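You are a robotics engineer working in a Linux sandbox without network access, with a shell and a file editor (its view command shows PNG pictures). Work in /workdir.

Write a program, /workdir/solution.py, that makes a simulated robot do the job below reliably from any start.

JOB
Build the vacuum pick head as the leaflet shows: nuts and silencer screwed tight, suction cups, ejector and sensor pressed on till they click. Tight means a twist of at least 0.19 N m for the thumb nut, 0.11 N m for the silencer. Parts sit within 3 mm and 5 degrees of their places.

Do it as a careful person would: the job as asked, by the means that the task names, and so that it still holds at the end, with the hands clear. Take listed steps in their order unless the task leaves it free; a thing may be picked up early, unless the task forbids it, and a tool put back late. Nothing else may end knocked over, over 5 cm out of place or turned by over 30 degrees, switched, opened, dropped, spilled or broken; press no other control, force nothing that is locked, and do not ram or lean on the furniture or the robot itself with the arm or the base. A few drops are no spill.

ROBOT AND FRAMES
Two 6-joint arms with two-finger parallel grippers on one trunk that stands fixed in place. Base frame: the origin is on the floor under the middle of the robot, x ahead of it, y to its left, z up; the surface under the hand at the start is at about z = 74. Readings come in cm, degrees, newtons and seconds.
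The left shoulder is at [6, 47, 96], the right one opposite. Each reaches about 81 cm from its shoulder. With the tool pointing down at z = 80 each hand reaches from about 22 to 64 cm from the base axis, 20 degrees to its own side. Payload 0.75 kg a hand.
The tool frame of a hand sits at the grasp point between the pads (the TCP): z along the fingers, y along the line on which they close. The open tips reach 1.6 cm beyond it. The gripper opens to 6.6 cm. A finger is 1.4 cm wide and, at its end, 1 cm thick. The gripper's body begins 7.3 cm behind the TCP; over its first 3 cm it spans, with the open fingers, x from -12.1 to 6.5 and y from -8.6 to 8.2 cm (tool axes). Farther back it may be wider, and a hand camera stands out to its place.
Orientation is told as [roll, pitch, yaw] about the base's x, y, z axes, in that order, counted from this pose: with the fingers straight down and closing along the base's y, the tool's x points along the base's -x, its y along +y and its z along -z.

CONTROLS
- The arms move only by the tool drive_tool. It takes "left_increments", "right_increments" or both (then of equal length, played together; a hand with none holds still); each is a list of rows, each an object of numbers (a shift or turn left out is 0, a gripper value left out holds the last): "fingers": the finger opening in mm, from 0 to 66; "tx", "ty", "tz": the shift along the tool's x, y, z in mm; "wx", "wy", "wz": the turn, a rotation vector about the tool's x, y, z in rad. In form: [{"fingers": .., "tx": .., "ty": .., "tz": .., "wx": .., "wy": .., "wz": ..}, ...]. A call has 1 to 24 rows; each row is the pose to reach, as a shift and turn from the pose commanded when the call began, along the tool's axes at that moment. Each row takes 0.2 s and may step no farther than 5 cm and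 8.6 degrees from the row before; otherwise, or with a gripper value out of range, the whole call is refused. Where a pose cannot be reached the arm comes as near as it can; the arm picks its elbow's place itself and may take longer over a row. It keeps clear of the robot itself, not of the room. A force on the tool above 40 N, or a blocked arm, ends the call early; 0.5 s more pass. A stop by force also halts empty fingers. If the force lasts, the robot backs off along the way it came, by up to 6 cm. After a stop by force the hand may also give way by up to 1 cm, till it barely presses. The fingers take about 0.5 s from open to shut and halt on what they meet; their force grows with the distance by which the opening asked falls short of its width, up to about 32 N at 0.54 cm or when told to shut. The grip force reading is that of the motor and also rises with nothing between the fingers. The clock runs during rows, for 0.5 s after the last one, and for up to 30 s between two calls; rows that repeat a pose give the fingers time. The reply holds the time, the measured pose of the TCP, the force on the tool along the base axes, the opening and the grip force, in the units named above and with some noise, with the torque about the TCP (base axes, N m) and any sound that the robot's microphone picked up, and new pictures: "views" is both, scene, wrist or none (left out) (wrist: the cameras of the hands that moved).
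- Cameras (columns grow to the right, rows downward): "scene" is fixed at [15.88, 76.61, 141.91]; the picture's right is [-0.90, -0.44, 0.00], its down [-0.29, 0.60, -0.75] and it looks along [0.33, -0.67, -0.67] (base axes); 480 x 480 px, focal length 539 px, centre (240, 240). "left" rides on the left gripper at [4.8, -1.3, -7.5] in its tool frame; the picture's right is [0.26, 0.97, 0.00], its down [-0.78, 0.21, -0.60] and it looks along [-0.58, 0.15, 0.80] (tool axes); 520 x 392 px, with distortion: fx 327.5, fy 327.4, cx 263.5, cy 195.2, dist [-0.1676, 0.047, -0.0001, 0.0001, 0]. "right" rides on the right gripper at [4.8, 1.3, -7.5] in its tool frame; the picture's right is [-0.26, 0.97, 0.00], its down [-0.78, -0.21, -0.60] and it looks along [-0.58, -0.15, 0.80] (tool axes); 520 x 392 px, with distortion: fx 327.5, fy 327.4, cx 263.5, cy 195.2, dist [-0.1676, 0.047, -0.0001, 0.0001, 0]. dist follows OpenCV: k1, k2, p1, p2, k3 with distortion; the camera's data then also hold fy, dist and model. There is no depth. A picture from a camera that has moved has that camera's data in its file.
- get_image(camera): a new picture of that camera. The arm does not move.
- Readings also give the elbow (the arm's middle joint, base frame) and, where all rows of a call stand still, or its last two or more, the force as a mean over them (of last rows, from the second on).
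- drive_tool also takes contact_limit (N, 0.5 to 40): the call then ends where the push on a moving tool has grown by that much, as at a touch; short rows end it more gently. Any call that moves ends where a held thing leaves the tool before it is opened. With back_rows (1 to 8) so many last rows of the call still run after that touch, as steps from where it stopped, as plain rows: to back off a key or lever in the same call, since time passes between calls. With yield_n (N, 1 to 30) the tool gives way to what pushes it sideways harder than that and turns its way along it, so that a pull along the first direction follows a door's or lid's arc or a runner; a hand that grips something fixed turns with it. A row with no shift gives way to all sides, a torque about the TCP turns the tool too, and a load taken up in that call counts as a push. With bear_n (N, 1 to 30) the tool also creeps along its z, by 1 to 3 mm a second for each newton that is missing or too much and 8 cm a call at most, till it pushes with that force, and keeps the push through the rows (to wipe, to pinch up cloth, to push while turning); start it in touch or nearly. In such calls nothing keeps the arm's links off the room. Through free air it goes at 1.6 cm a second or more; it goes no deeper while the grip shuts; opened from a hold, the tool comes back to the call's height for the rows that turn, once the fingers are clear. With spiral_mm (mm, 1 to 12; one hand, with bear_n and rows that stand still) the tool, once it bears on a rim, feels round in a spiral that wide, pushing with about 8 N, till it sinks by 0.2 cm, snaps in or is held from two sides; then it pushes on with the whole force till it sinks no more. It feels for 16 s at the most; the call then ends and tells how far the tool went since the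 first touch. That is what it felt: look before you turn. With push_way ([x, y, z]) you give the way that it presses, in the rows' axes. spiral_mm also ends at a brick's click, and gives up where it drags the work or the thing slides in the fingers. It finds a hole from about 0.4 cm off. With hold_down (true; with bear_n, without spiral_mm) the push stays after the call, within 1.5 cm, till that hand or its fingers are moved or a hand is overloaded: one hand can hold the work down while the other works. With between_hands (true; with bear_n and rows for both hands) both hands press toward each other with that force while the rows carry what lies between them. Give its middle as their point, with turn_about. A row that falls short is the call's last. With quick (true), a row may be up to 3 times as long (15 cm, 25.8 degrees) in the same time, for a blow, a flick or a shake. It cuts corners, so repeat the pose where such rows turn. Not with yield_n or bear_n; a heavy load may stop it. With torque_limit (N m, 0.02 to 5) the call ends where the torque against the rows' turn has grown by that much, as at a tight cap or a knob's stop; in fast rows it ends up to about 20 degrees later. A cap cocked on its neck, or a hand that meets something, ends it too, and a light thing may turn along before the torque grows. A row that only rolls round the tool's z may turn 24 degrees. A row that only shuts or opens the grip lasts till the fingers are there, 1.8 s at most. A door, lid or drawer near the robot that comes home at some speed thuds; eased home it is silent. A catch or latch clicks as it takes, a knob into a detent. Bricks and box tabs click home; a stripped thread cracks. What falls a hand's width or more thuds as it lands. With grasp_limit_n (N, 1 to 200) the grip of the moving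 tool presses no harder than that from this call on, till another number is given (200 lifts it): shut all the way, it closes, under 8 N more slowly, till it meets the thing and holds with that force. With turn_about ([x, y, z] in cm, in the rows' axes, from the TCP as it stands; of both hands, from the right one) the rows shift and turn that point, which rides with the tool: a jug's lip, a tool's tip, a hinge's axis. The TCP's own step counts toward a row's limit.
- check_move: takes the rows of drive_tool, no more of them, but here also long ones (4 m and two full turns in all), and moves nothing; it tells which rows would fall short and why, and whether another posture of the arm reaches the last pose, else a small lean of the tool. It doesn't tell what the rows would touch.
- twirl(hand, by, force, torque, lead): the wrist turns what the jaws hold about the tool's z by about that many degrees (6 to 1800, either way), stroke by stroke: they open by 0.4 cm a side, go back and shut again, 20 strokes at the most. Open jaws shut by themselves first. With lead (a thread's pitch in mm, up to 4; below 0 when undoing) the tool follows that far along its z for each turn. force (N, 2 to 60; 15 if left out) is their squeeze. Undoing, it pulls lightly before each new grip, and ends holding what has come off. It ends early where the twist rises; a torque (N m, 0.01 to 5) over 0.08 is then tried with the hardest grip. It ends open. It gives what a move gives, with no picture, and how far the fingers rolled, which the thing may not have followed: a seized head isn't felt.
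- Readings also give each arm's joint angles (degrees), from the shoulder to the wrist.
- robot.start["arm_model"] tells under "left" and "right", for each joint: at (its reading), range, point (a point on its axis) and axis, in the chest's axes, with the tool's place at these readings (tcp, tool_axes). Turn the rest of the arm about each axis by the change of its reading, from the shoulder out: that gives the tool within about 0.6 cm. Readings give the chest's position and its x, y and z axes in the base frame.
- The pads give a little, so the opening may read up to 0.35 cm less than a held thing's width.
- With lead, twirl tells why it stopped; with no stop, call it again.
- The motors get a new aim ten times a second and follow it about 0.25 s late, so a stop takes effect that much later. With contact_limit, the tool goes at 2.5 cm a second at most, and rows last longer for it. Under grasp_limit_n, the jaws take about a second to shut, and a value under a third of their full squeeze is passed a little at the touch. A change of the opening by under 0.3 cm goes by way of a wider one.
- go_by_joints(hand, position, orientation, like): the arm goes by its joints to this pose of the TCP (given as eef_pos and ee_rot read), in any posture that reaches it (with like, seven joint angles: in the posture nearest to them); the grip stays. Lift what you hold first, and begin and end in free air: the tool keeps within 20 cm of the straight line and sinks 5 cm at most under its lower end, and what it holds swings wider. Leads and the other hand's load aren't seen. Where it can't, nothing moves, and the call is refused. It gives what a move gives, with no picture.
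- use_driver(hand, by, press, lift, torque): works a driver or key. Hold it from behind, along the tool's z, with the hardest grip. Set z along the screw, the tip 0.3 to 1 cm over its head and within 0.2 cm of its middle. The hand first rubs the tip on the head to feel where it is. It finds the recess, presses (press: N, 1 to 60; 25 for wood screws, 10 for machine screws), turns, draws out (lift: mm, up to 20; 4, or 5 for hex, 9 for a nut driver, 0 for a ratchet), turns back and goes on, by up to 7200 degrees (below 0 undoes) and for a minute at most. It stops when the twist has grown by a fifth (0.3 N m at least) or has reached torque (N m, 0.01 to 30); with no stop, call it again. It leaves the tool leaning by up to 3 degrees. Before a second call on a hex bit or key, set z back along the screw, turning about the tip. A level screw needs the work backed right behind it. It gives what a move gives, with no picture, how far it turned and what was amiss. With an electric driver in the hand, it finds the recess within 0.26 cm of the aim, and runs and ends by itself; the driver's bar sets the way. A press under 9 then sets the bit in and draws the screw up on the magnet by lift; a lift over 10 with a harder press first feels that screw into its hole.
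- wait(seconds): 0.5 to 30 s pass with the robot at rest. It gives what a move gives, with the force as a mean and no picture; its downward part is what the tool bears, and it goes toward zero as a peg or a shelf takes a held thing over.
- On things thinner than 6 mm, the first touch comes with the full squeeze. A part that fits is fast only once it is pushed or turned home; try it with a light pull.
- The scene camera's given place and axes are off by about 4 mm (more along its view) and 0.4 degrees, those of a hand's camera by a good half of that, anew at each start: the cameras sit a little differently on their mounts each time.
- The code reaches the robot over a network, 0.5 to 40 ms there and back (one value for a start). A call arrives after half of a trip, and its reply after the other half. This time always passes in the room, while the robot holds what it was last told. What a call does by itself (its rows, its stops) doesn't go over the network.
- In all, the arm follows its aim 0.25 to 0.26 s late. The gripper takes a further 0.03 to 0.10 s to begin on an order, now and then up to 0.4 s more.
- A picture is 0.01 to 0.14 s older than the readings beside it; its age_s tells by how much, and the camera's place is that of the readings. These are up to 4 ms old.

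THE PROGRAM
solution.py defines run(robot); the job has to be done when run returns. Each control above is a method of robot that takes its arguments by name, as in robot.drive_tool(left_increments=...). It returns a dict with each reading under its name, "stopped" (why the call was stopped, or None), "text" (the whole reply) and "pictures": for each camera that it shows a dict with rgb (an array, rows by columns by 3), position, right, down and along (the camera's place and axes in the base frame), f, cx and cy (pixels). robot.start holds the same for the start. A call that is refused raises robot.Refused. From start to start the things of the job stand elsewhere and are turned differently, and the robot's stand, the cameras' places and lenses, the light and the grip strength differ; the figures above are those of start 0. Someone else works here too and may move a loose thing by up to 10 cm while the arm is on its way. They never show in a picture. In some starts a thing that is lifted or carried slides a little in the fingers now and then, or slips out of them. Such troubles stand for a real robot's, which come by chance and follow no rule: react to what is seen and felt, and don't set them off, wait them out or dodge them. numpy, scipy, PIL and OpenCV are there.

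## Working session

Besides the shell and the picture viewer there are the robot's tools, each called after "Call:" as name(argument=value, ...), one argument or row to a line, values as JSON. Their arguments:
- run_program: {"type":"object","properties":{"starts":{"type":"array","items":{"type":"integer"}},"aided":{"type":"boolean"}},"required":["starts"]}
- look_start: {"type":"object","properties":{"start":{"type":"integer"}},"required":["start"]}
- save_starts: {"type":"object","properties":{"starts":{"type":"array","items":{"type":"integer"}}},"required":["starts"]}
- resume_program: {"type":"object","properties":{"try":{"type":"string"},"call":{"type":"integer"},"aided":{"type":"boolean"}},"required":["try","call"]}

Start 0 reads:
clock: 0.0
left_eef_pos: [32.7, 13.66, 105.23]
left_ee_rot: [0.6, 0.4, -0.1]
left_contact_force: [0.6, -0.5, 0.6]
left_ft_torque: [-0.01, -0.03, 0.0]
left_finger_gap: 6.6
left_finger_force: 0.1
left_joint angles: [51.3, 14.0, 0.0, 73.1, 0.0, 93.7, 51.2]
left_elbow: [14.34, 36.83, 123.85]
right_eef_pos: [39.9, -12.4, 95.55]
right_ee_rot: [-0.6, 0.4, 0.0]
right_contact_force: [-1.0, -0.4, 0.1]
right_ft_torque: [0.0, -0.02, 0.01]
right_finger_gap: 6.6
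right_finger_force: 0.1
right_joint angles: [45.6, 27.2, 0.0, 71.3, -0.1, 82.2, 45.5]
right_elbow: [19.42, -33.34, 119.87]
chest position: [0.01, -0.01, 96.0]
chest axes: [[1.0, -0.0002, 0.0], [0.0002, 1.0, 0.0], [0.0, 0.0, 1.0]]
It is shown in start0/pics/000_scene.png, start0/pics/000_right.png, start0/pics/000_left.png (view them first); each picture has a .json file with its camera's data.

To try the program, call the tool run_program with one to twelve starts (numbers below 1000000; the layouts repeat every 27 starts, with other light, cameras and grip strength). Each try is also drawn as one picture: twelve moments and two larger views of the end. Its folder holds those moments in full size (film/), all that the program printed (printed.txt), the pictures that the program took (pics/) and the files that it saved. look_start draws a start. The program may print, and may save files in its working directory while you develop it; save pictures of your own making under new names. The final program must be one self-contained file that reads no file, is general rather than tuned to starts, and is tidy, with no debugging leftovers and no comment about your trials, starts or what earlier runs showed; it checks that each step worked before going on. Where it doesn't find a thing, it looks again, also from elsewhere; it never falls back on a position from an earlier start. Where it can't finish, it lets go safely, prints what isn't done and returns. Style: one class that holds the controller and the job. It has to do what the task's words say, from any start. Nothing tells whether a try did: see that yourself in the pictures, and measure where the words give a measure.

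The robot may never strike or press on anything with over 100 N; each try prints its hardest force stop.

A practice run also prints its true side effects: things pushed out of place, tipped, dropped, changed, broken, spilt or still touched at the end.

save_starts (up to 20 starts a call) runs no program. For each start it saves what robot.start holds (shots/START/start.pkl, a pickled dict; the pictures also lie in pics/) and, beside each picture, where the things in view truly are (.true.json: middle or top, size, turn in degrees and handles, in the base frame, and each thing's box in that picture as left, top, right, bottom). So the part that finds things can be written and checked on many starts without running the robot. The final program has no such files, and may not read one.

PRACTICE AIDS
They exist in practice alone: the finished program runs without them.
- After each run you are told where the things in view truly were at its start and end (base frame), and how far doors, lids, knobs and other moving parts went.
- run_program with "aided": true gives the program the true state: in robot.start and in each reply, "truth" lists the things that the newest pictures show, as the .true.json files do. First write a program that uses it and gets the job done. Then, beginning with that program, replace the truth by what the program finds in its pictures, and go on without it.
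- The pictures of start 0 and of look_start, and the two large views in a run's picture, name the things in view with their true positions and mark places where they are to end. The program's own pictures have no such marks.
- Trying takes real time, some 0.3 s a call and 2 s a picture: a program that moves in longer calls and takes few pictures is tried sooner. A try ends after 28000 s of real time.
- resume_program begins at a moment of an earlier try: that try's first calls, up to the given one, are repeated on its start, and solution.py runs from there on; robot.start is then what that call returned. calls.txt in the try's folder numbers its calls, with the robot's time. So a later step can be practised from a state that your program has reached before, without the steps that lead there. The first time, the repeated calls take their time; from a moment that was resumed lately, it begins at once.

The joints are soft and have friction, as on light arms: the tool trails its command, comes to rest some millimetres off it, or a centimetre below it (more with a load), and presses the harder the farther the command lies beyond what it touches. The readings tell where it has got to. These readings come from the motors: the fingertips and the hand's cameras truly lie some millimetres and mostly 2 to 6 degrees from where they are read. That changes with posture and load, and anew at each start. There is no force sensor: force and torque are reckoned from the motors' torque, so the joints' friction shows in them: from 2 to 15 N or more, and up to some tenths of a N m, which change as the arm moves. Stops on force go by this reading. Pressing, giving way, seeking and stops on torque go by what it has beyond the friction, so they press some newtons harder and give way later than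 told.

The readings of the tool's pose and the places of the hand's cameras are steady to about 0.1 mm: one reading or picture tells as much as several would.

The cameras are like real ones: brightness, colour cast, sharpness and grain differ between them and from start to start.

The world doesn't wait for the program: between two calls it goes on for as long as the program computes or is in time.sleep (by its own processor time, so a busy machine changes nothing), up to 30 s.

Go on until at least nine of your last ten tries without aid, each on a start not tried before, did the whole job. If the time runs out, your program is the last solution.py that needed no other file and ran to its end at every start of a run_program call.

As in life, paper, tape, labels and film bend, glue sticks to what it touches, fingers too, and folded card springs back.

```bash
cd /workdir; ls -laR . | head -50; cat start0/pics/*.json; nproc; free -g; python3 -c "import numpy, scipy, cv2, PIL; print(numpy.__version__, scipy.__version__, cv2.__version__, PIL.__version__)"; python3 --version
```

```text
.:
total 16
drwxr-xr-x  4 agent agent 4096 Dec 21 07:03 .
drwxr-xr-x 22 root  root  4096 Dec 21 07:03 ..
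drwxr-xr-x  2 agent agent 4096 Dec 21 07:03 pics
drwxr-xr-x  3 agent agent 4096 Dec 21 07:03 start0

./pics:
total 8
drwxr-xr-x 2 agent agent 4096 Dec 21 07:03 .
drwxr-xr-x 4 agent agent 4096 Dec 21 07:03 ..

./start0:
total 12
drwxr-xr-x 3 agent agent 4096 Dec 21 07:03 .
drwxr-xr-x 4 agent agent 4096 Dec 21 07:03 ..
drwxr-xr-x 2 agent agent 4096 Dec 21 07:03 pics

./start0/pics:
total 836
drwxr-xr-x 2 agent agent   4096 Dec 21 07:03 .
drwxr-xr-x 3 agent agent   4096 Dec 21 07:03 ..
-rw-r--r-- 1 agent agent    272 Jan  1  1970 000_left.json
-rw-r--r-- 1 agent agent 274557 Jan  1  1970 000_left.png
-rw-r--r-- 1 agent agent    277 Jan  1  1970 000_right.json
-rw-r--r-- 1 agent agent 231181 Jan  1  1970 000_right.png
-rw-r--r-- 1 agent agent    197 Jan  1  1970 000_scene.json
-rw-r--r-- 1 agent agent 320255 Jan  1  1970 000_scene.png
{"position": [27.94, 12.3, 112.81], "right": [-0.2543, 0.967, 0.0113], "down": [0.7801, 0.1982, 0.5934], "along": [0.5717, 0.1597, -0.8048], "f": 327.5, "cx": 263.5, "cy": 195.2, "fy": 327.4, "dist": [-0.1676, 0.047, -0.0001, 0.0001, 0], "model": "radial", "age_s": 0.035}{"position": [35.23, -10.96, 103.09], "right": [0.2561, 0.9666, -0.0122], "down": [0.7795, -0.1991, 0.5939], "along": [0.5716, -0.1616, -0.8044], "f": 327.5, "cx": 263.5, "cy": 195.2, "fy": 327.4, "dist": [-0.1676, 0.047, -0.0001, 0.0001, 0], "model": "radial", "age_s": 0.034}{"position": [15.88, 76.61, 141.91], "right": [-0.8971, -0.4419, 0.0], "down": [-0.2942, 0.5971, -0.7463], "along": [0.3298, -0.6694, -0.6656], "f": 539.2, "cx": 240.0, "cy": 240.0, "age_s": 0.066}2
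               total        used        free      shared  buff/cache   available
Mem:               3           0           3           0           0           3
Swap:              0           0           0
2.3.5 1.16.1 4.12.0 12.3.0
Python 3.13.15
```

View /workdir/start0/pics/000_scene.png

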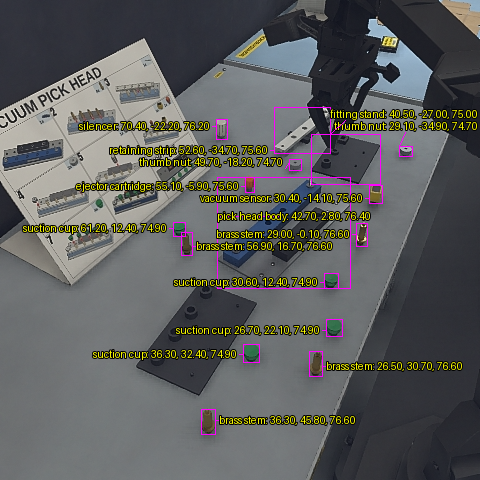

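View /workdir/start0/pics/000_right.png

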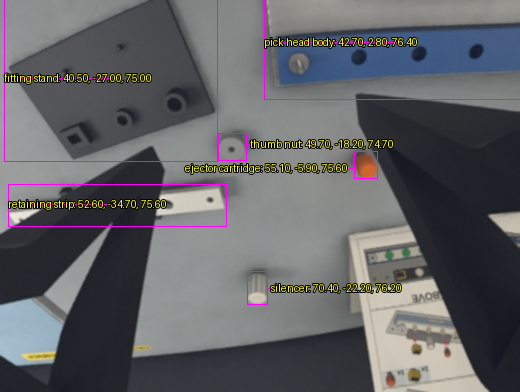

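View /workdir/start0/pics/000_left.png

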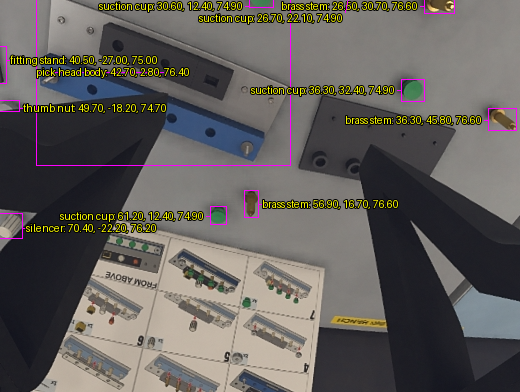

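Call:
save_starts(
  starts=[0,1,2,3,4,5,6,7,8,9,10,11,12,13],
)

```text
shots/0: start.pkl, pics/000_scene.true.json, pics/000_right.true.json, pics/000_left.true.json
shots/1: start.pkl, pics/000_scene.true.json, pics/000_right.true.json, pics/000_left.true.json
shots/2: start.pkl, pics/000_scene.true.json, pics/000_right.true.json, pics/000_left.true.json
shots/3: start.pkl, pics/000_scene.true.json, pics/000_right.true.json, pics/000_left.true.json
shots/4: start.pkl, pics/000_scene.true.json, pics/000_right.true.json, pics/000_left.true.json
shots/5: start.pkl, pics/000_scene.true.json, pics/000_right.true.json, pics/000_left.true.json
shots/6: start.pkl, pics/000_scene.true.json, pics/000_right.true.json, pics/000_left.true.json
shots/7: start.pkl, pics/000_scene.true.json, pics/000_right.true.json, pics/000_left.true.json
shots/8: start.pkl, pics/000_scene.true.json, pics/000_right.true.json, pics/000_left.true.json
shots/9: start.pkl, pics/000_scene.true.json, pics/000_right.true.json, pics/000_left.true.json
shots/10: start.pkl, pics/000_scene.true.json, pics/000_right.true.json, pics/000_left.true.json
shots/11: start.pkl, pics/000_scene.true.json, pics/000_right.true.json, pics/000_left.true.json
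shots/12: start.pkl, pics/000_scene.true.json, pics/000_right.true.json, pics/000_left.true.json
shots/13: start.pkl, pics/000_scene.true.json, pics/000_right.true.json, pics/000_left.true.json
```

```bash
cd /workdir; ls -R shots/0; cat shots/0/pics/000_scene.true.json; python3 -c "
import pickle
s=pickle.load(open('shots/0/start.pkl','rb'))
for k,v in s.items():
    if k=='pictures':
        for c,p in v.items(): print(c,{a:(b if a!='rgb' else b.shape) for a,b in p.items()})
    else: print(k,':',v)
"
```

```text
shots/0:
pics
start.pkl

shots/0/pics:
000_left.json
000_left.png
000_left.true.json
000_right.json
000_right.png
000_right.true.json
000_scene.json
000_scene.png
000_scene.true.json
{"time_s": 0.0, "things": [{"name": "pick head body", "centre": [42.7, 2.8, 76.4], "size": [29.0, 11.3, 4.8], "yaw": 79.0, "tilt": 0, "foot_top_z": [74.0, 78.8], "box": [217, 177, 350, 288]}, {"name": "brass stem", "centre": [36.3, 45.8, 76.6], "size": [1.9, 1.9, 5.2], "yaw": 57.0, "tilt": 0, "foot_top_z": [74.0, 79.2], "box": [201, 409, 215, 434]}, {"name": "brass stem", "centre": [26.5, 30.7, 76.6], "size": [1.9, 1.9, 5.2], "yaw": -69.0, "tilt": 0, "foot_top_z": [74.0, 79.2], "box": [309, 351, 322, 376]}, {"name": "brass stem", "centre": [56.9, 16.7, 76.6], "size": [1.9, 1.9, 5.2], "yaw": -136.0, "tilt": 0, "foot_top_z": [74.0, 79.2], "box": [181, 232, 192, 255]}, {"name": "brass stem", "centre": [29.0, -0.1, 76.6], "size": [1.9, 1.9, 5.2], "yaw": -88.0, "tilt": 0, "foot_top_z": [74.0, 79.2], "box": [356, 223, 367, 246]}, {"name": "retaining strip", "centre": [52.6, -34.7, 75.6], "size": [27.4, 2.8, 0.8], "yaw": -99.0, "tilt": 0, "foot_top_z": [75.2, 76.0], "box": [274, 107, 330, 153]}, {"name": "thumb nut", "centre": [49.7, -18.2, 74.7], "size": [2.6, 2.4, 1.5], "yaw": -1.0,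 "tilt": 0, "foot_top_z": [74.0, 75.5], "box": [289, 159, 301, 170]}, {"name": "thumb nut", "centre": [29.1, -34.9, 74.7], "size": [2.6, 2.4, 1.5], "yaw": 150.0, "tilt": 0, "foot_top_z": [74.0, 75.5], "box": [399, 146, 412, 156]}, {"name": "silencer", "centre": [70.4, -22.2, 76.2], "size": [2.5, 2.5, 4.5], "yaw": -45.0, "tilt": 0, "foot_top_z": [74.0, 78.5], "box": [216, 119, 227, 139]}, {"name": "ejector cartridge", "centre": [55.1, -5.9, 75.6], "size": [1.9, 1.9, 3.2], "yaw": -42.0, "tilt": 0, "foot_top_z": [74.0, 77.2], "box": [245, 177, 254, 192]}, {"name": "vacuum sensor", "centre": [30.4, -14.1, 75.6], "size": [2.8, 2.2, 3.3], "yaw": 101.0, "tilt": 0, "foot_top_z": [74.0, 77.3], "box": [369, 185, 382, 203]}, {"name": "suction cup", "centre": [61.2, 12.4, 74.9], "size": [2.3, 2.3, 1.9], "yaw": 105.0, "tilt": 0, "foot_top_z": [74.0, 75.9], "box": [173, 222, 185, 236]}, {"name": "suction cup", "centre": [26.7, 22.1, 74.9], "size": [2.3, 2.3, 1.9], "yaw": 22.0, "tilt": 0, "foot_top_z": [74.0, 75.9], "box": [326, 319, 342, 336]}, {"name": "suction cup", "centre": [30.6, 12.4, 74.9], "size": [2.3, 2.3, 1.9], "yaw": 92.0, "tilt": 0, "foot_top_z": [74.0, 75.9], "box": [324, 273, 338, 288]}, {"name": "suction cup", "centre": [36.3, 32.4, 74.9], "size": [2.3, 2.3, 1.9], "yaw": 152.0, "tilt": 0, "foot_top_z": [74.0, 75.9], "box": [243, 344, 259, 362]}, {"name": "fitting stand", "centre": [40.5, -27.0, 75.0], "size": [17.0, 11.0, 2.1], "yaw": -90.0, "tilt": 0, "foot_top_z": [74.0, 76.1], "box": [311, 134, 380, 184]}]}stopped : None
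text : clock: 0.0
left_eef_pos: [32.7, 13.66, 105.23]
left_ee_rot: [0.6, 0.4, -0.1]
left_contact_force: [0.6, -0.5, 0.6]
left_ft_torque: [-0.01, -0.03, 0.0]
left_finger_gap: 6.6
left_finger_force: 0.1
left_joint angles: [51.3, 14.0, 0.0, 73.1, 0.0, 93.7, 51.2]
left_elbow: [14.34, 36.83, 123.85]
right_eef_pos: [39.9, -12.4, 95.55]
right_ee_rot: [-0.6, 0.4, 0.0]
right_contact_force: [-1.0, -0.4, 0.1]
right_ft_torque: [0.0, -0.02, 0.01]
right_finger_gap: 6.6
right_finger_force: 0.1
right_joint angles: [45.6, 27.2, 0.0, 71.3, -0.1, 82.2, 45.5]
right_elbow: [19.42, -33.34, 119.87]
chest position: [0.01, -0.01, 96.0]
chest axes: [[1.0, -0.0002, 0.0], [0.0002, 1.0, 0.0], [0.0, 0.0, 1.0]]
clock : 0.0
left_eef_pos : [32.7, 13.66, 105.23]
left_ee_rot : [0.6, 0.4, -0.1]
left_contact_force : [0.6, -0.5, 0.6]
left_ft_torque : [-0.01, -0.03, 0.0]
left_finger_gap : 6.6
left_finger_force : 0.1
left_joint angles : [51.3, 14.0, 0.0, 73.1, 0.0, 93.7, 51.2]
left_elbow : [14.34, 36.83, 123.85]
right_eef_pos : [39.9, -12.4, 95.55]
right_ee_rot : [-0.6, 0.4, 0.0]
right_contact_force : [-1.0, -0.4, 0.1]
right_ft_torque : [0.0, -0.02, 0.01]
right_finger_gap : 6.6
right_finger_force : 0.1
right_joint angles : [45.6, 27.2, 0.0, 71.3, -0.1, 82.2, 45.5]
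right_elbow : [19.42, -33.34, 119.87]
chest position : [0.01, -0.01, 96.0]
chest axes : [[1.0, -0.0002, 0.0], [0.0002, 1.0, 0.0], [0.0, 0.0, 1.0]]
scene {'position': array([ 15.88,  76.61, 141.91]), 'right': array([-0.8971, -0.4419,  0.    ]), 'down': array([-0.2942,  0.5971, -0.7463]), 'along': array([ 0.3298, -0.6694, -0.6656]), 'f': 539.2, 'cx': 240.0, 'cy': 240.0, 'age_s': 0.066, 'rgb': (480, 480, 3)}
right {'position': array([ 35.23, -10.96, 103.09]), 'right': array([ 0.2561,  0.9666, -0.0122]), 'down': array([ 0.7795, -0.1991,  0.5939]), 'along': array([ 0.5716, -0.1616, -0.8044]), 'f': 327.5, 'cx': 263.5, 'cy': 195.2, 'fy': 327.4, 'dist': array([-1.676e-01,  4.700e-02, -1.000e-04,  1.000e-04,  0.000e+00]), 'model': 'radial', 'age_s': 0.034, 'rgb': (392, 520, 3)}
left {'position': array([ 27.94,  12.3 , 112.81]), 'right': array([-0.2543,  0.967 ,  0.0113]), 'down': array([0.7801, 0.1982, 0.5934]), 'along': array([ 0.5717,  0.1597, -0.8048]), 'f': 327.5, 'cx': 263.5, 'cy': 195.2, 'fy': 327.4, 'dist': array([-1.676e-01,  4.700e-02, -1.000e-04,  1.000e-04,  0.000e+00]), 'model': 'radial', 'age_s': 0.035, 'rgb': (392, 520, 3)}
arm_model : {'left': {'at': [51.32, 13.99, 0.0, 73.09, -0.02, 93.7, 51.24], 'range': [[-175.0, 175.0], [-104.0, 70.0], [0.0, 0.0], [2.0, 178.0], [-175.0, 175.0], [-105.0, 126.0], [-175.0, 175.0]], 'point': [[6.0, 47.0, -4.8], [6.0, 47.0, 0.0], [6.0, 47.0, 0.0], [14.14, 36.83, 27.67], [26.63, 21.23, 28.69], [32.87, 13.43, 29.2], [32.78, 13.55, 18.72]], 'axis': [[0.0, 0.0, -1.0], [0.7807, 0.6249, 0.0], [0.0, 0.0, 0.0], [0.7807, 0.6249, 0.0], [-0.6241, 0.7797, -0.0509], [0.7807, 0.6249, 0.0004], [0.0083, -0.011, 0.9999]], 'slides': [False, False, False, False, False, False, False], 'tcp': [32.71, 13.65, 9.22], 'tool_axes': [[-1.0, 0.0007, 0.0075], [0.0008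, 0.9999, 0.011], [-0.0075, 0.011, -0.9999]]}, 'right': {'at': [45.61, 27.24, 0.0, 71.28, -0.07, 82.21, 45.53], 'range': [[-175.0, 175.0], [-104.0, 70.0], [0.0, 0.0], [2.0, 178.0], [-175.0, 175.0], [-105.0, 126.0], [-175.0, 175.0]], 'point': [[6.0, -47.0, -4.81], [6.0, -47.0, 0.0], [6.0, -47.0, 0.0], [19.31, -33.4, 23.95], [33.14, -19.27, 20.98], [40.06, -12.2, 19.5], [39.98, -12.31, 9.03]], 'axis': [[0.0, 0.0, 1.0], [-0.7146, 0.6995, 0.0], [0.0, 0.0, 0.0], [-0.7146, 0.6995, 0.0], [0.6918, 0.7067, -0.1482], [-0.7148, 0.6994, -0.0013], [-0.008, -0.01, -0.9999]], 'slides': [False, False, False, False, False, False, False], 'tcp': [39.91, -12.4, -0.47], 'tool_axes': [[-1.0, -0.0007, 0.0072], [-0.0008, 1.0, -0.01], [-0.0072, -0.01, -0.9999]]}}
```

```bash
cd /workdir; mkdir -p tmp; python3 -c "
from PIL import Image
for c in ['scene','left','right']:
    im=Image.open(f'shots/0/pics/000_{c}.png'); im=im.resize((im.width*3,im.height*3),Image.LANCZOS); im.save(f'tmp/s0_{c}.png')
"
python3 - <<'E'
import json,pickle
for s in range(14):
    print('--',s)
    d={}
    for c in ['scene','left','right']:
        for t in json.load(open(f'/workdir/shots/{s}/pics/000_{c}.true.json'))['things']:
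            d[(t['name'],tuple(t['centre']))]=t
    for k,t in sorted(d.items()): print('  ',t['name'],t['centre'],t['yaw'], t['size'] if s==0 else '')
    p=pickle.load(open(f'/workdir/shots/{s}/start.pkl','rb'))
    print(p['left_eef_pos'],p['right_eef_pos'],p['chest position'],p['pictures']['scene']['position'])
E
```

```text
-- 0
   brass stem [26.5, 30.7, 76.6] -69.0 [1.9, 1.9, 5.2]
   brass stem [29.0, -0.1, 76.6] -88.0 [1.9, 1.9, 5.2]
   brass stem [36.3, 45.8, 76.6] 57.0 [1.9, 1.9, 5.2]
   brass stem [56.9, 16.7, 76.6] -136.0 [1.9, 1.9, 5.2]
   ejector cartridge [55.1, -5.9, 75.6] -42.0 [1.9, 1.9, 3.2]
   fitting stand [40.5, -27.0, 75.0] -90.0 [17.0, 11.0, 2.1]
   pick head body [42.7, 2.8, 76.4] 79.0 [29.0, 11.3, 4.8]
   retaining strip [52.6, -34.7, 75.6] -99.0 [27.4, 2.8, 0.8]
   silencer [70.4, -22.2, 76.2] -45.0 [2.5, 2.5, 4.5]
   suction cup [26.7, 22.1, 74.9] 22.0 [2.3, 2.3, 1.9]
   suction cup [30.6, 12.4, 74.9] 92.0 [2.3, 2.3, 1.9]
   suction cup [36.3, 32.4, 74.9] 152.0 [2.3, 2.3, 1.9]
   suction cup [61.2, 12.4, 74.9] 105.0 [2.3, 2.3, 1.9]
   thumb nut [29.1, -34.9, 74.7] 150.0 [2.6, 2.4, 1.5]
   thumb nut [49.7, -18.2, 74.7] -1.0 [2.6, 2.4, 1.5]
   vacuum sensor [30.4, -14.1, 75.6] 101.0 [2.8, 2.2, 3.3]
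[32.7, 13.66, 105.23] [39.9, -12.4, 95.55] [0.01, -0.01, 96.0] [ 15.88  76.61 141.91]
-- 1
   brass stem [46.7, 3.2, 76.6] 132.0 
   brass stem [56.2, 25.5, 76.6] 174.0 
   brass stem [57.2, 21.0, 76.6] -13.0 
   brass stem [59.9, 31.3, 76.6] -89.0 
   ejector cartridge [29.8, -32.6, 75.6] -3.0 
   fitting stand [40.1, -32.4, 75.0] -90.0 
   pick head body [38.5, -9.0, 76.4] -176.0 
   retaining strip [58.0, -44.2, 75.4] -85.0 
   silencer [55.8, -18.8, 76.2] 67.0 
   suction cup [34.4, 1.0, 74.9] 3.0 
   suction cup [42.2, 11.3, 74.9] -167.0 
   suction cup [51.4, 10.9, 74.9] 21.0 
   suction cup [54.8, 5.2, 74.9] -134.0 
   thumb nut [31.4, -40.9, 74.7] -163.0 
   thumb nut [59.0, -3.3, 74.7] 57.0 
   vacuum sensor [35.8, -25.1, 76.2] -65.0 
[33.97, 10.08, 99.56] [35.6, -22.02, 101.35] [0.01, 0.0, 95.98] [ -8.24  81.37 230.52]
-- 2
   brass stem [48.1, 10.2, 76.6] 0.0 
   brass stem [48.2, 48.5, 76.6] 15.0 
   brass stem [51.8, 15.3, 76.6] 55.0 
   brass stem [65.9, 24.4, 76.6] -149.0 
   ejector cartridge [34.1, 9.5, 75.6] 125.0 
   fitting stand [47.2, -21.7, 75.0] -100.0 
   pick head body [53.0, -2.2, 76.4] -9.0 
   retaining strip [59.3, -29.1, 75.6] -86.0 
   silencer [46.2, -18.2, 76.8] 143.0 
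   suction cup [31.9, 32.3, 74.9] -69.0 
   suction cup [40.2, 42.2, 74.9] 1.0 
   suction cup [43.3, 10.1, 74.9] -149.0 
   suction cup [71.3, 24.5, 74.9] -163.0 
   thumb nut [44.1, -34.6, 74.7] 117.0 
   thumb nut [66.7, -25.0, 74.7] -60.0 
   vacuum sensor [32.2, -24.8, 75.6] 104.0 
[31.77, 15.72, 104.86] [32.33, -14.45, 103.72] [0.01, 0.02, 96.0] [ 13.06  76.87 199.13]
-- 3
   brass stem [29.4, 5.0, 76.6] 62.0 
   brass stem [33.5, 13.8, 76.6] 50.0 
   brass stem [46.3, 13.5, 76.6] -130.0 
   brass stem [54.2, 30.7, 76.6] 174.0 
   ejector cartridge [56.4, -6.4, 75.6] -134.0 
   fitting stand [40.5, -32.0, 75.0] -90.0 
   pick head body [41.8, -7.2, 76.4] 88.0 
   retaining strip [29.2, -33.2, 74.4] -101.0 
   silencer [27.4, -11.4, 76.2] -124.0 
   suction cup [48.9, 20.5, 75.1] -112.0 
   suction cup [49.5, 27.3, 75.0] 74.0 
   suction cup [53.9, 0.0, 74.9] 7.0 
   suction cup [58.5, 11.0, 74.9] 144.0 
   thumb nut [43.3, -28.6, 75.3] -114.0 
   thumb nut [53.3, 4.7, 74.7] -129.0 
   vacuum sensor [71.5, -22.8, 75.6] 133.0 
[26.75, 11.31, 106.86] [32.41, -14.28, 106.22] [-0.01, -0.01, 96.0] [ 20.95  68.37 134.42]
-- 4
   brass stem [45.1, 4.0, 76.6] 104.0 
   brass stem [47.0, 15.4, 76.6] 161.0 
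   brass stem [48.4, 10.0, 76.6] 54.0 
   ejector cartridge [41.9, -0.5, 75.6] 161.0 
   fitting stand [40.5, -32.0, 75.0] -90.0 
   pick head body [48.3, -10.6, 76.4] 180.0 
   retaining strip [58.9, -36.0, 75.6] -87.0 
   silencer [26.8, -29.1, 76.2] -156.0 
   stem stand [34.0, 24.7, 74.9] -126.0 
   suction cup [36.3, -0.3, 74.9] 54.0 
   suction cup [44.0, 26.6, 75.1] -127.0 
   suction cup [48.5, 30.0, 74.9] -133.0 
   suction cup [56.2, 4.5, 74.9] 39.0 
   thumb nut [28.2, -17.9, 74.7] -74.0 
   thumb nut [52.1, -22.1, 74.7] -38.0 
   vacuum sensor [50.9, -39.7, 75.6] 45.0 
[27.29, 9.88, 106.01] [38.93, -15.2, 98.12] [-0.01, -0.01, 96.01] [ 19.56 -83.4  143.82]
-- 5
   brass stem [36.7, -14.8, 76.6] -127.0 
   brass stem [41.5, 7.7, 76.6] 161.0 
   brass stem [48.3, -8.9, 76.6] -110.0 
   brass stem [53.2, 12.9, 76.6] -104.0 
   ejector cartridge [33.5, -8.9, 75.6] 49.0 
   fitting stand [37.8, -36.3, 75.0] -85.0 
   pick head body [30.1, 8.7, 76.4] 90.0 
   retaining strip [58.4, -33.5, 75.6] 104.0 
   silencer [29.3, -19.8, 76.2] -105.0 
   suction cup [34.7, 26.9, 74.9] 0.0 
   suction cup [34.7, 40.3, 74.9] 56.0 
   suction cup [39.7, -4.1, 74.9] 109.0 
   suction cup [59.3, 11.5, 74.9] -11.0 
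   thumb nut [41.0, -45.2, 75.0] -109.0 
   thumb nut [46.6, -18.1, 74.7] 121.0 
   vacuum sensor [48.6, -4.0, 75.6] -5.0 
[33.13, 12.51, 99.5] [35.89, -21.5, 99.0] [0.01, 0.01, 96.0] [  0.25  -8.22 184.76]
-- 6
   brass stem [30.8, 18.1, 76.6] 72.0 
   brass stem [32.4, 25.3, 76.6] 115.0 
   brass stem [40.1, 17.5, 76.6] -78.0 
   brass stem [54.3, 3.4, 76.6] 110.0 
   ejector cartridge [52.0, -28.0, 75.6] -16.0 
   fitting stand [45.5, -32.0, 75.0] -90.0 
   pick head body [40.3, -6.0, 76.4] -110.0 
   retaining strip [58.5, -32.1, 75.5] -100.0 
   silencer [69.7, -23.9, 76.2] -22.0 
   stem stand [50.5, 27.0, 74.9] -90.0 
   suction cup [56.6, -6.5, 74.9] -82.0 
   suction cup [57.9, 8.9, 74.9] -23.0 
   suction cup [58.0, 18.2, 74.9] -47.0 
   thumb nut [42.8, -39.4, 75.3] 162.0 
   thumb nut [74.9, -30.9, 74.7] -158.0 
   vacuum sensor [36.7, -45.2, 75.6] -6.0 
[33.59, 11.2, 103.2] [36.45, -20.51, 102.44] [0.02, 0.0, 95.99] [ 12.11 -79.   141.5 ]
-- 7
   brass stem [41.0, 34.9, 76.6] -21.0 
   brass stem [56.0, 21.2, 76.6] -173.0 
   brass stem [56.3, -3.8, 76.6] -154.0 
   brass stem [57.9, 33.8, 76.6] -14.0 
   ejector cartridge [57.9, -8.6, 75.6] 27.0 
   pick head body [38.6, -14.0, 76.4] -136.0 
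   retaining strip [54.6, -53.3, 75.6] 77.0 
   silencer [58.3, -25.8, 76.2] 94.0 
   stem stand [45.5, 17.0, 74.9] -90.0 
   suction cup [57.5, 10.2, 74.9] 8.0 
   suction cup [60.9, -1.3, 74.9] 146.0 
   suction cup [61.0, 4.0, 74.9] 138.0 
   suction cup [62.4, 9.0, 74.9] -106.0 
   thumb nut [37.8, -53.1, 74.7] 69.0 
   thumb nut [39.9, -30.9, 74.7] -89.0 
   vacuum sensor [61.7, -32.5, 75.6] -121.0 
[33.03, 12.72, 101.87] [39.59, -19.9, 98.63] [-0.0, -0.01, 96.0] [ 19.85 -98.93 147.8 ]
-- 8
   brass stem [26.6, 25.8, 76.6] -146.0 
   brass stem [32.2, 6.2, 76.6] 103.0 
   brass stem [32.3, 37.2, 76.6] -83.0 
   brass stem [57.5, 10.0, 76.6] -127.0 
   ejector cartridge [39.3, -26.0, 76.2] 61.0 
   pick head body [43.8, -3.4, 76.4] -98.0 
   retaining strip [53.3, -35.6, 75.6] -85.0 
   silencer [28.0, -24.3, 76.2] -89.0 
   stem stand [48.2, 24.4, 74.9] -107.0 
   suction cup [28.8, 1.1, 74.9] 4.0 
   suction cup [29.8, -5.9, 74.9] 5.0 
   suction cup [53.7, 34.3, 75.0] 148.0 
   suction cup [61.8, 17.8, 74.9] -173.0 
   thumb nut [41.2, -47.5, 74.7] 18.0 
   thumb nut [60.2, -40.9, 74.7] 72.0 
   vacuum sensor [42.9, -21.6, 75.1] 3.0 
[34.48, 8.13, 100.24] [26.45, -11.94, 108.54] [-0.01, 0.0, 96.0] [ 14.85 117.17 133.21]
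-- 9
   brass stem [34.3, -5.2, 76.6] -55.0 
   brass stem [37.5, 8.9, 76.6] -56.0 
   brass stem [45.9, 3.7, 76.6] -79.0 
   brass stem [46.9, 7.5, 76.6] 100.0 
   ejector cartridge [33.9, -27.4, 75.6] -116.0 
   fitting stand [47.2, -41.1, 75.0] -96.0 
   pick head body [53.5, -9.0, 76.4] 3.0 
   retaining strip [64.7, -40.0, 75.6] -79.0 
   silencer [42.7, -34.9, 76.8] 173.0 
   suction cup [59.5, 9.2, 74.9] -144.0 
   suction cup [62.7, 2.1, 74.9] -82.0 
   suction cup [64.8, 17.1, 74.9] 28.0 
   suction cup [66.4, 34.5, 74.9] 69.0 
   thumb nut [31.3, -22.0, 74.7] -179.0 
   thumb nut [52.0, -19.2, 74.7] 3.0 
   vacuum sensor [53.6, -28.1, 75.6] 133.0 
[28.14, 7.06, 105.65] [38.97, -23.12, 101.88] [0.01, 0.0, 95.99] [  16.83 -117.6   169.65]
-- 10
   brass stem [27.4, -4.5, 76.6] 60.0 
   brass stem [29.9, 8.5, 76.6] 157.0 
   brass stem [56.6, 19.4, 76.6] -143.0 
   brass stem [57.3, -6.3, 76.6] -158.0 
   ejector cartridge [20.8, -4.6, 75.6] -66.0 
   fitting stand [35.5, -27.0, 75.0] -90.0 
   pick head body [45.5, 2.1, 76.4] -91.0 
   retaining strip [56.4, -32.5, 75.5] 82.0 
   silencer [29.7, 1.9, 76.2] 104.0 
   stem stand [40.5, 32.0, 74.9] -90.0 
   suction cup [28.1, 16.9, 74.9] -136.0 
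   suction cup [34.2, 0.0, 74.9] -163.0 
   suction cup [56.2, 13.2, 74.9] -141.0 
   thumb nut [30.2, -10.9, 74.7] 156.0 
   thumb nut [40.2, -19.4, 75.3] 165.0 
   vacuum sensor [44.4, -38.4, 75.6] -62.0 
[37.4, 18.8, 100.33] [32.69, -13.43, 98.97] [-0.0, 0.0, 96.02] [  -3.39 -109.38  169.36]
-- 11
   brass stem [26.1, 29.5, 76.6] 153.0 
   brass stem [46.7, 11.8, 76.6] -175.0 
   brass stem [55.4, -5.5, 76.6] 28.0 
   brass stem [58.7, 26.1, 76.6] -170.0 
   ejector cartridge [35.5, -44.7, 75.6] 156.0 
   pick head body [37.9, -7.0, 76.4] -91.0 
   retaining strip [28.3, -38.9, 74.4] -82.0 
   silencer [62.4, -32.7, 76.2] -129.0 
   stem stand [45.5, 27.0, 74.9] -90.0 
   suction cup [31.1, 11.9, 74.9] -128.0 
   suction cup [48.2, 39.6, 74.9] -14.0 
   suction cup [50.6, 33.6, 75.5] -5.0 
   suction cup [55.8, 19.3, 74.9] -102.0 
   thumb nut [49.6, 5.2, 74.7] 159.0 
   thumb nut [59.2, -23.4, 74.7] 52.0 
   vacuum sensor [51.9, -25.3, 75.6] 92.0 
[33.44, 11.79, 105.29] [26.71, -11.16, 106.86] [-0.0, -0.01, 95.98] [ 19.6  -72.54 158.06]
-- 12
   brass stem [33.4, 18.8, 76.6] 36.0 
   brass stem [42.8, 2.5, 76.6] 161.0 
   brass stem [51.2, 37.1, 76.6] 94.0 
   brass stem [56.8, 6.6, 76.6] -11.0 
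   ejector cartridge [60.1, -22.9, 75.6] 150.0 
   fitting stand [46.9, -37.6, 75.0] -84.0 
   pick head body [43.6, -10.0, 76.4] 176.0 
   retaining strip [62.8, -41.9, 75.0] -97.0 
   silencer [46.1, -43.9, 76.8] 55.0 
   suction cup [34.7, 27.2, 74.9] 176.0 
   suction cup [60.9, 12.0, 74.9] -160.0 
   suction cup [64.6, 33.0, 74.9] -50.0 
   suction cup [67.7, 25.8, 74.9] 144.0 
   thumb nut [32.0, -29.3, 74.7] -47.0 
   thumb nut [35.1, -34.8, 74.7] 31.0 
   vacuum sensor [39.8, -24.3, 75.6] 169.0 
[33.82, 10.53, 100.53] [38.6, -22.59, 101.4] [-0.0, -0.0, 96.0] [ 15.31  76.29 140.82]
-- 13
   brass stem [35.0, -13.5, 76.6] 49.0 
   brass stem [40.9, 17.9, 76.6] -57.0 
   brass stem [41.0, 26.0, 76.6] -52.0 
   brass stem [61.5, 14.9, 76.6] -103.0 
   ejector cartridge [35.6, -34.5, 75.6] 89.0 
   fitting stand [45.5, -37.0, 75.0] -90.0 
   pick head body [48.7, -7.8, 76.4] -91.0 
   retaining strip [61.9, -41.9, 75.4] 71.0 
   silencer [61.1, -10.3, 76.2] -95.0 
   suction cup [35.5, 27.6, 74.9] 36.0 
   suction cup [38.3, 36.4, 74.9] -82.0 
   suction cup [62.1, 21.6, 74.9] 83.0 
   suction cup [62.7, 4.9, 74.9] 118.0 
   thumb nut [34.3, -39.4, 74.7] -34.0 
   thumb nut [58.3, -18.5, 74.7] -34.0 
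   vacuum sensor [45.9, -50.6, 75.6] 81.0 
[34.63, 7.42, 100.15] [43.07, -36.66, 107.31] [-0.01, -0.01, 96.01] [  9.09  84.95 184.71]
```

View /workdir/tmp/s0_scene.png

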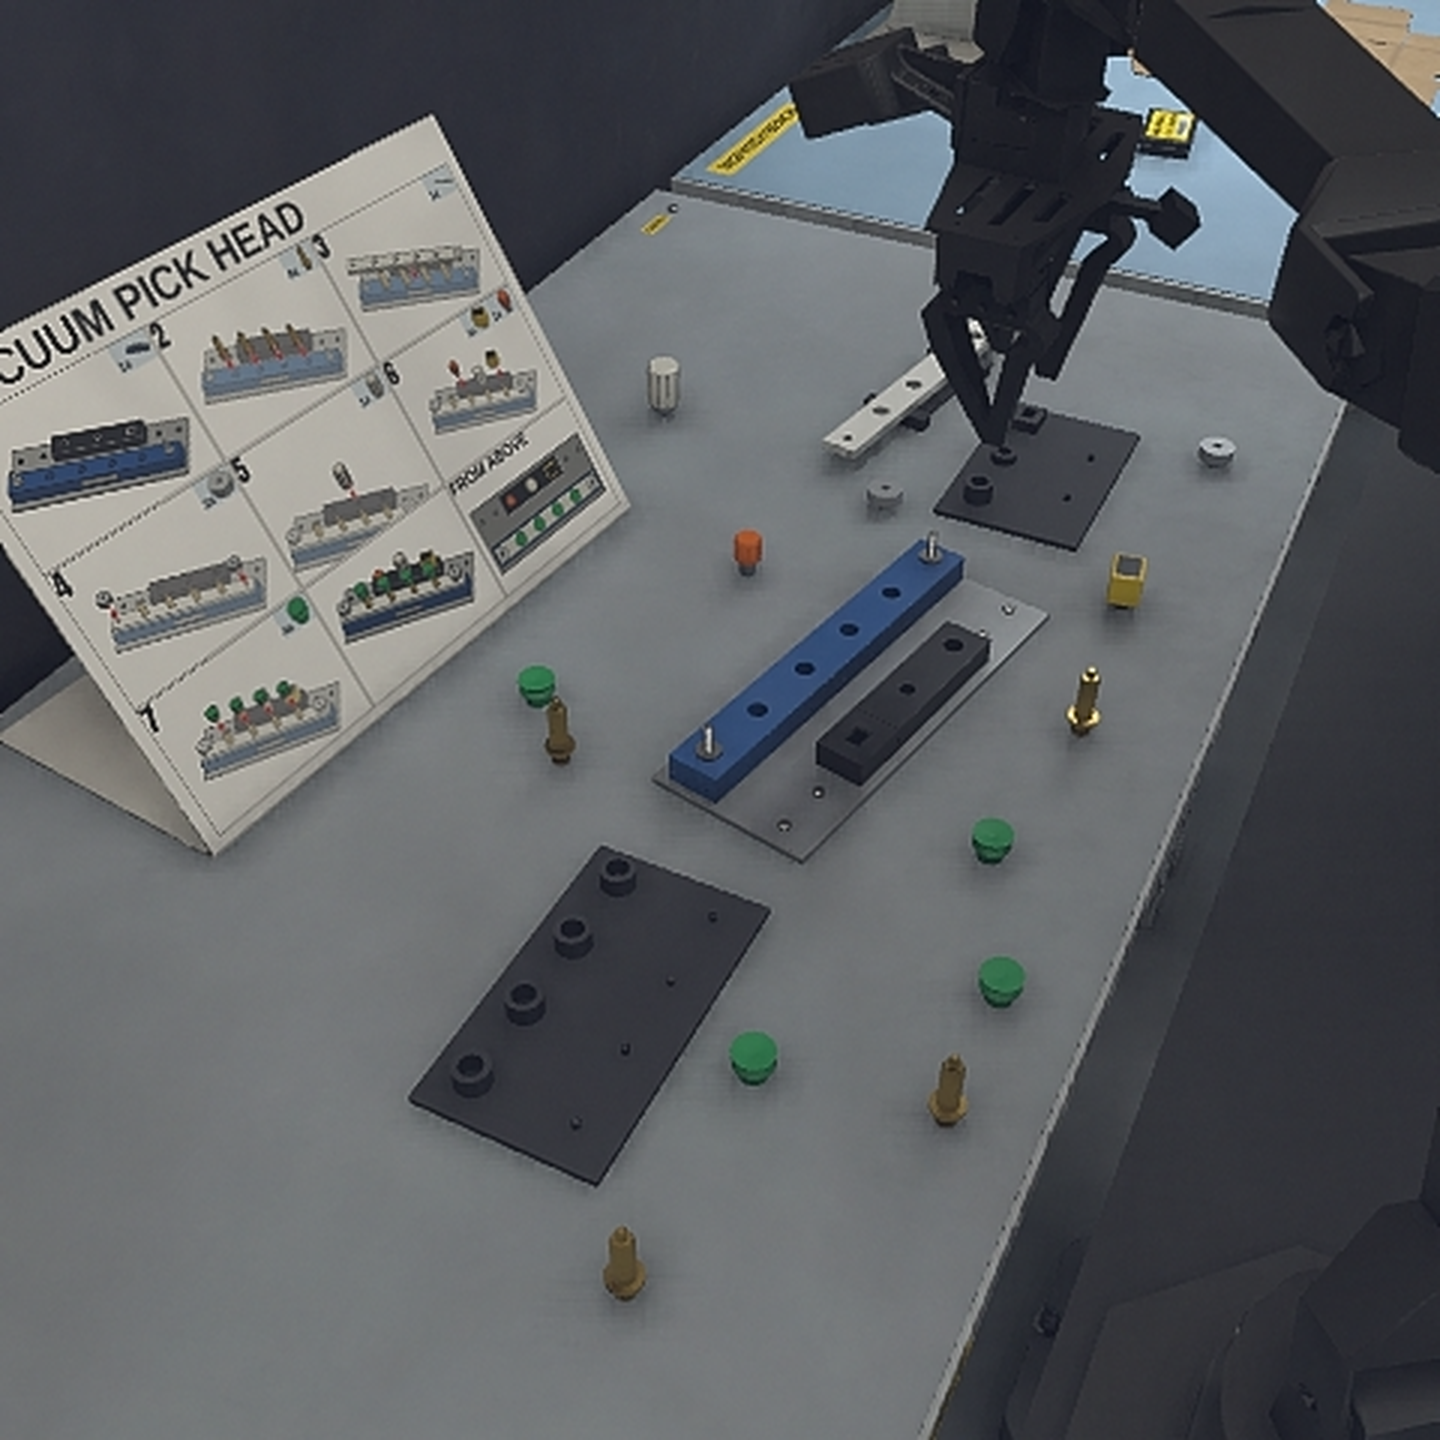

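View /workdir/tmp/s0_left.png

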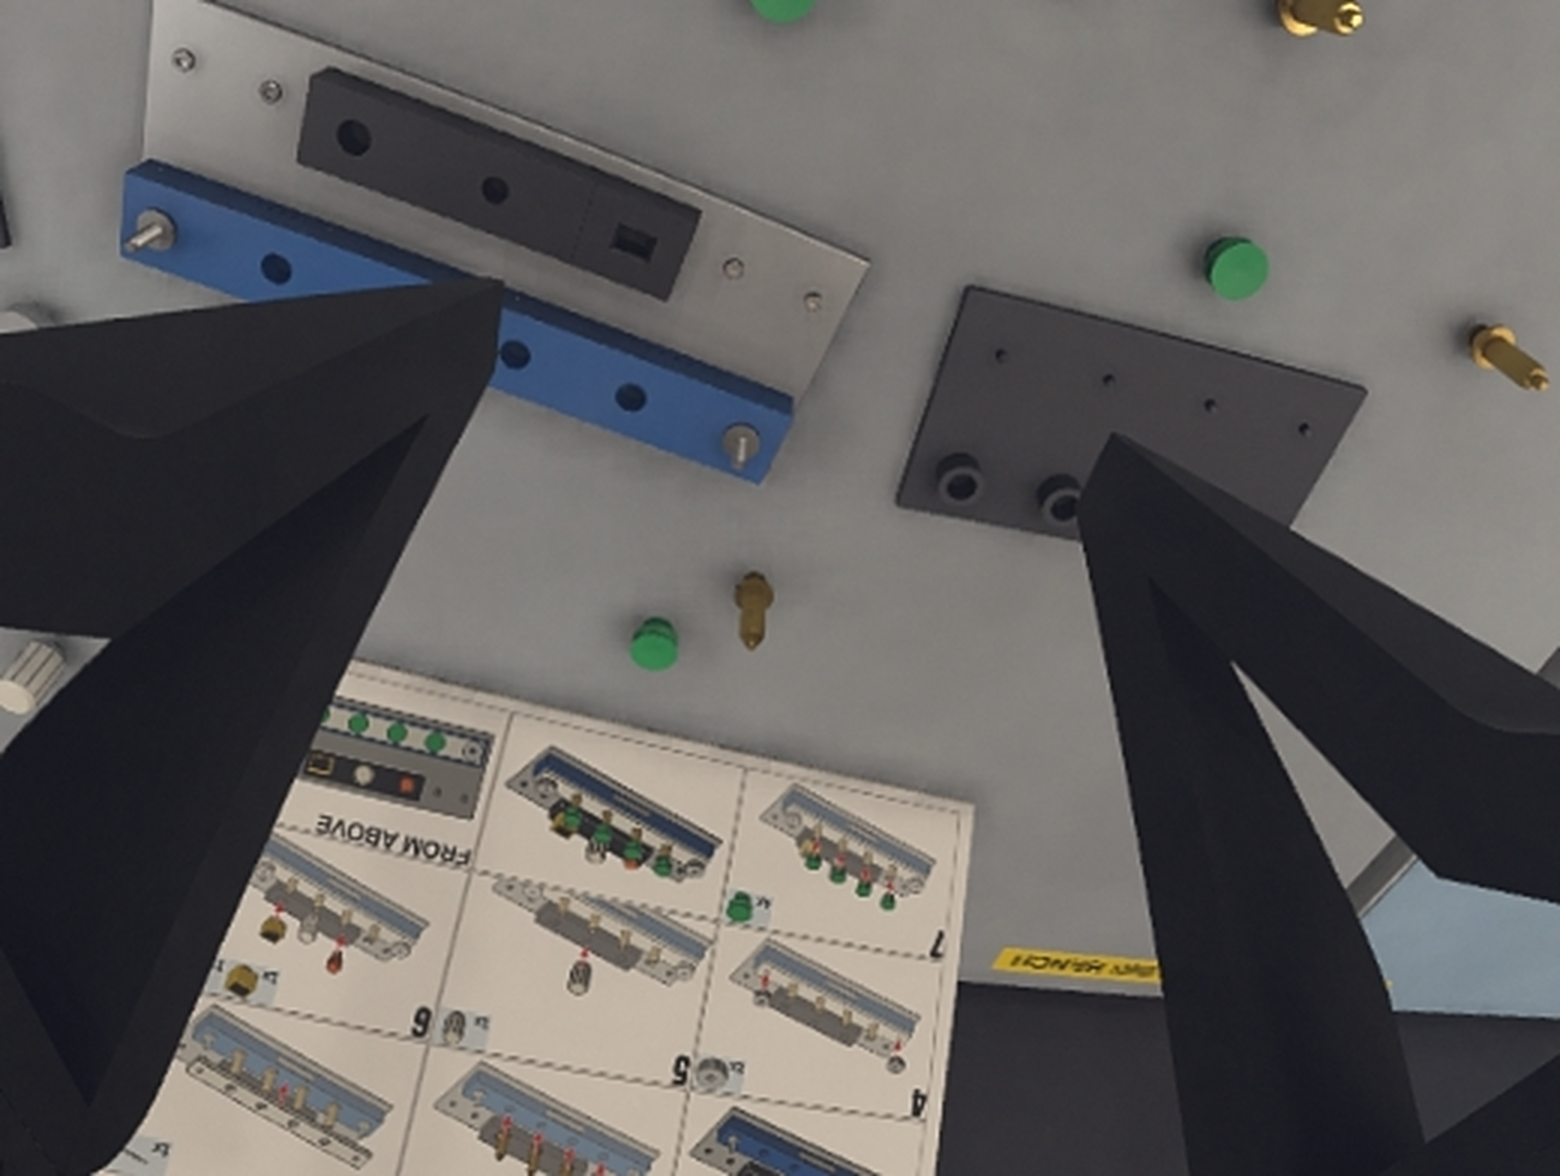

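Call:
save_starts(
  starts=[14,15,16,17,18,19,20,21,22,23,24,25,26,27,28,29],
)

```text
shots/14: start.pkl, pics/000_scene.true.json, pics/000_right.true.json, pics/000_left.true.json
shots/15: start.pkl, pics/000_scene.true.json, pics/000_right.true.json, pics/000_left.true.json
shots/16: start.pkl, pics/000_scene.true.json, pics/000_right.true.json, pics/000_left.true.json
shots/17: start.pkl, pics/000_scene.true.json, pics/000_right.true.json, pics/000_left.true.json
shots/18: start.pkl, pics/000_scene.true.json, pics/000_right.true.json, pics/000_left.true.json
shots/19: start.pkl, pics/000_scene.true.json, pics/000_right.true.json, pics/000_left.true.json
shots/20: start.pkl, pics/000_scene.true.json, pics/000_right.true.json, pics/000_left.true.json
shots/21: start.pkl, pics/000_scene.true.json, pics/000_right.true.json, pics/000_left.true.json
shots/22: start.pkl, pics/000_scene.true.json, pics/000_right.true.json, pics/000_left.true.json
shots/23: start.pkl, pics/000_scene.true.json, pics/000_right.true.json, pics/000_left.true.json
shots/24: start.pkl, pics/000_scene.true.json, pics/000_right.true.json, pics/000_left.true.json
shots/25: start.pkl, pics/000_scene.true.json, pics/000_right.true.json, pics/000_left.true.json
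shots/26: start.pkl, pics/000_scene.true.json, pics/000_right.true.json, pics/000_left.true.json
shots/27: start.pkl, pics/000_scene.true.json, pics/000_right.true.json, pics/000_left.true.json
shots/28: start.pkl, pics/000_scene.true.json, pics/000_right.true.json, pics/000_left.true.json
shots/29: start.pkl, pics/000_scene.true.json, pics/000_right.true.json, pics/000_left.true.json
```

```bash
cd /workdir; python3 - <<'E'
from PIL import Image, ImageDraw
import os
def sheet(ids,name):
    W=Image.new('RGB',(480*3,480*3))
    for i,s in enumerate(ids):
        im=Image.open(f'shots/{s}/pics/000_scene.png').convert('RGB'); ImageDraw.Draw(im).text((5,5),str(s),fill='red')
        W.paste(im,((i%3)*480,(i//3)*480))
    W.save(name)
sheet(range(1,10),'tmp/sheetA.png')
E
```

```text
(no output)
```

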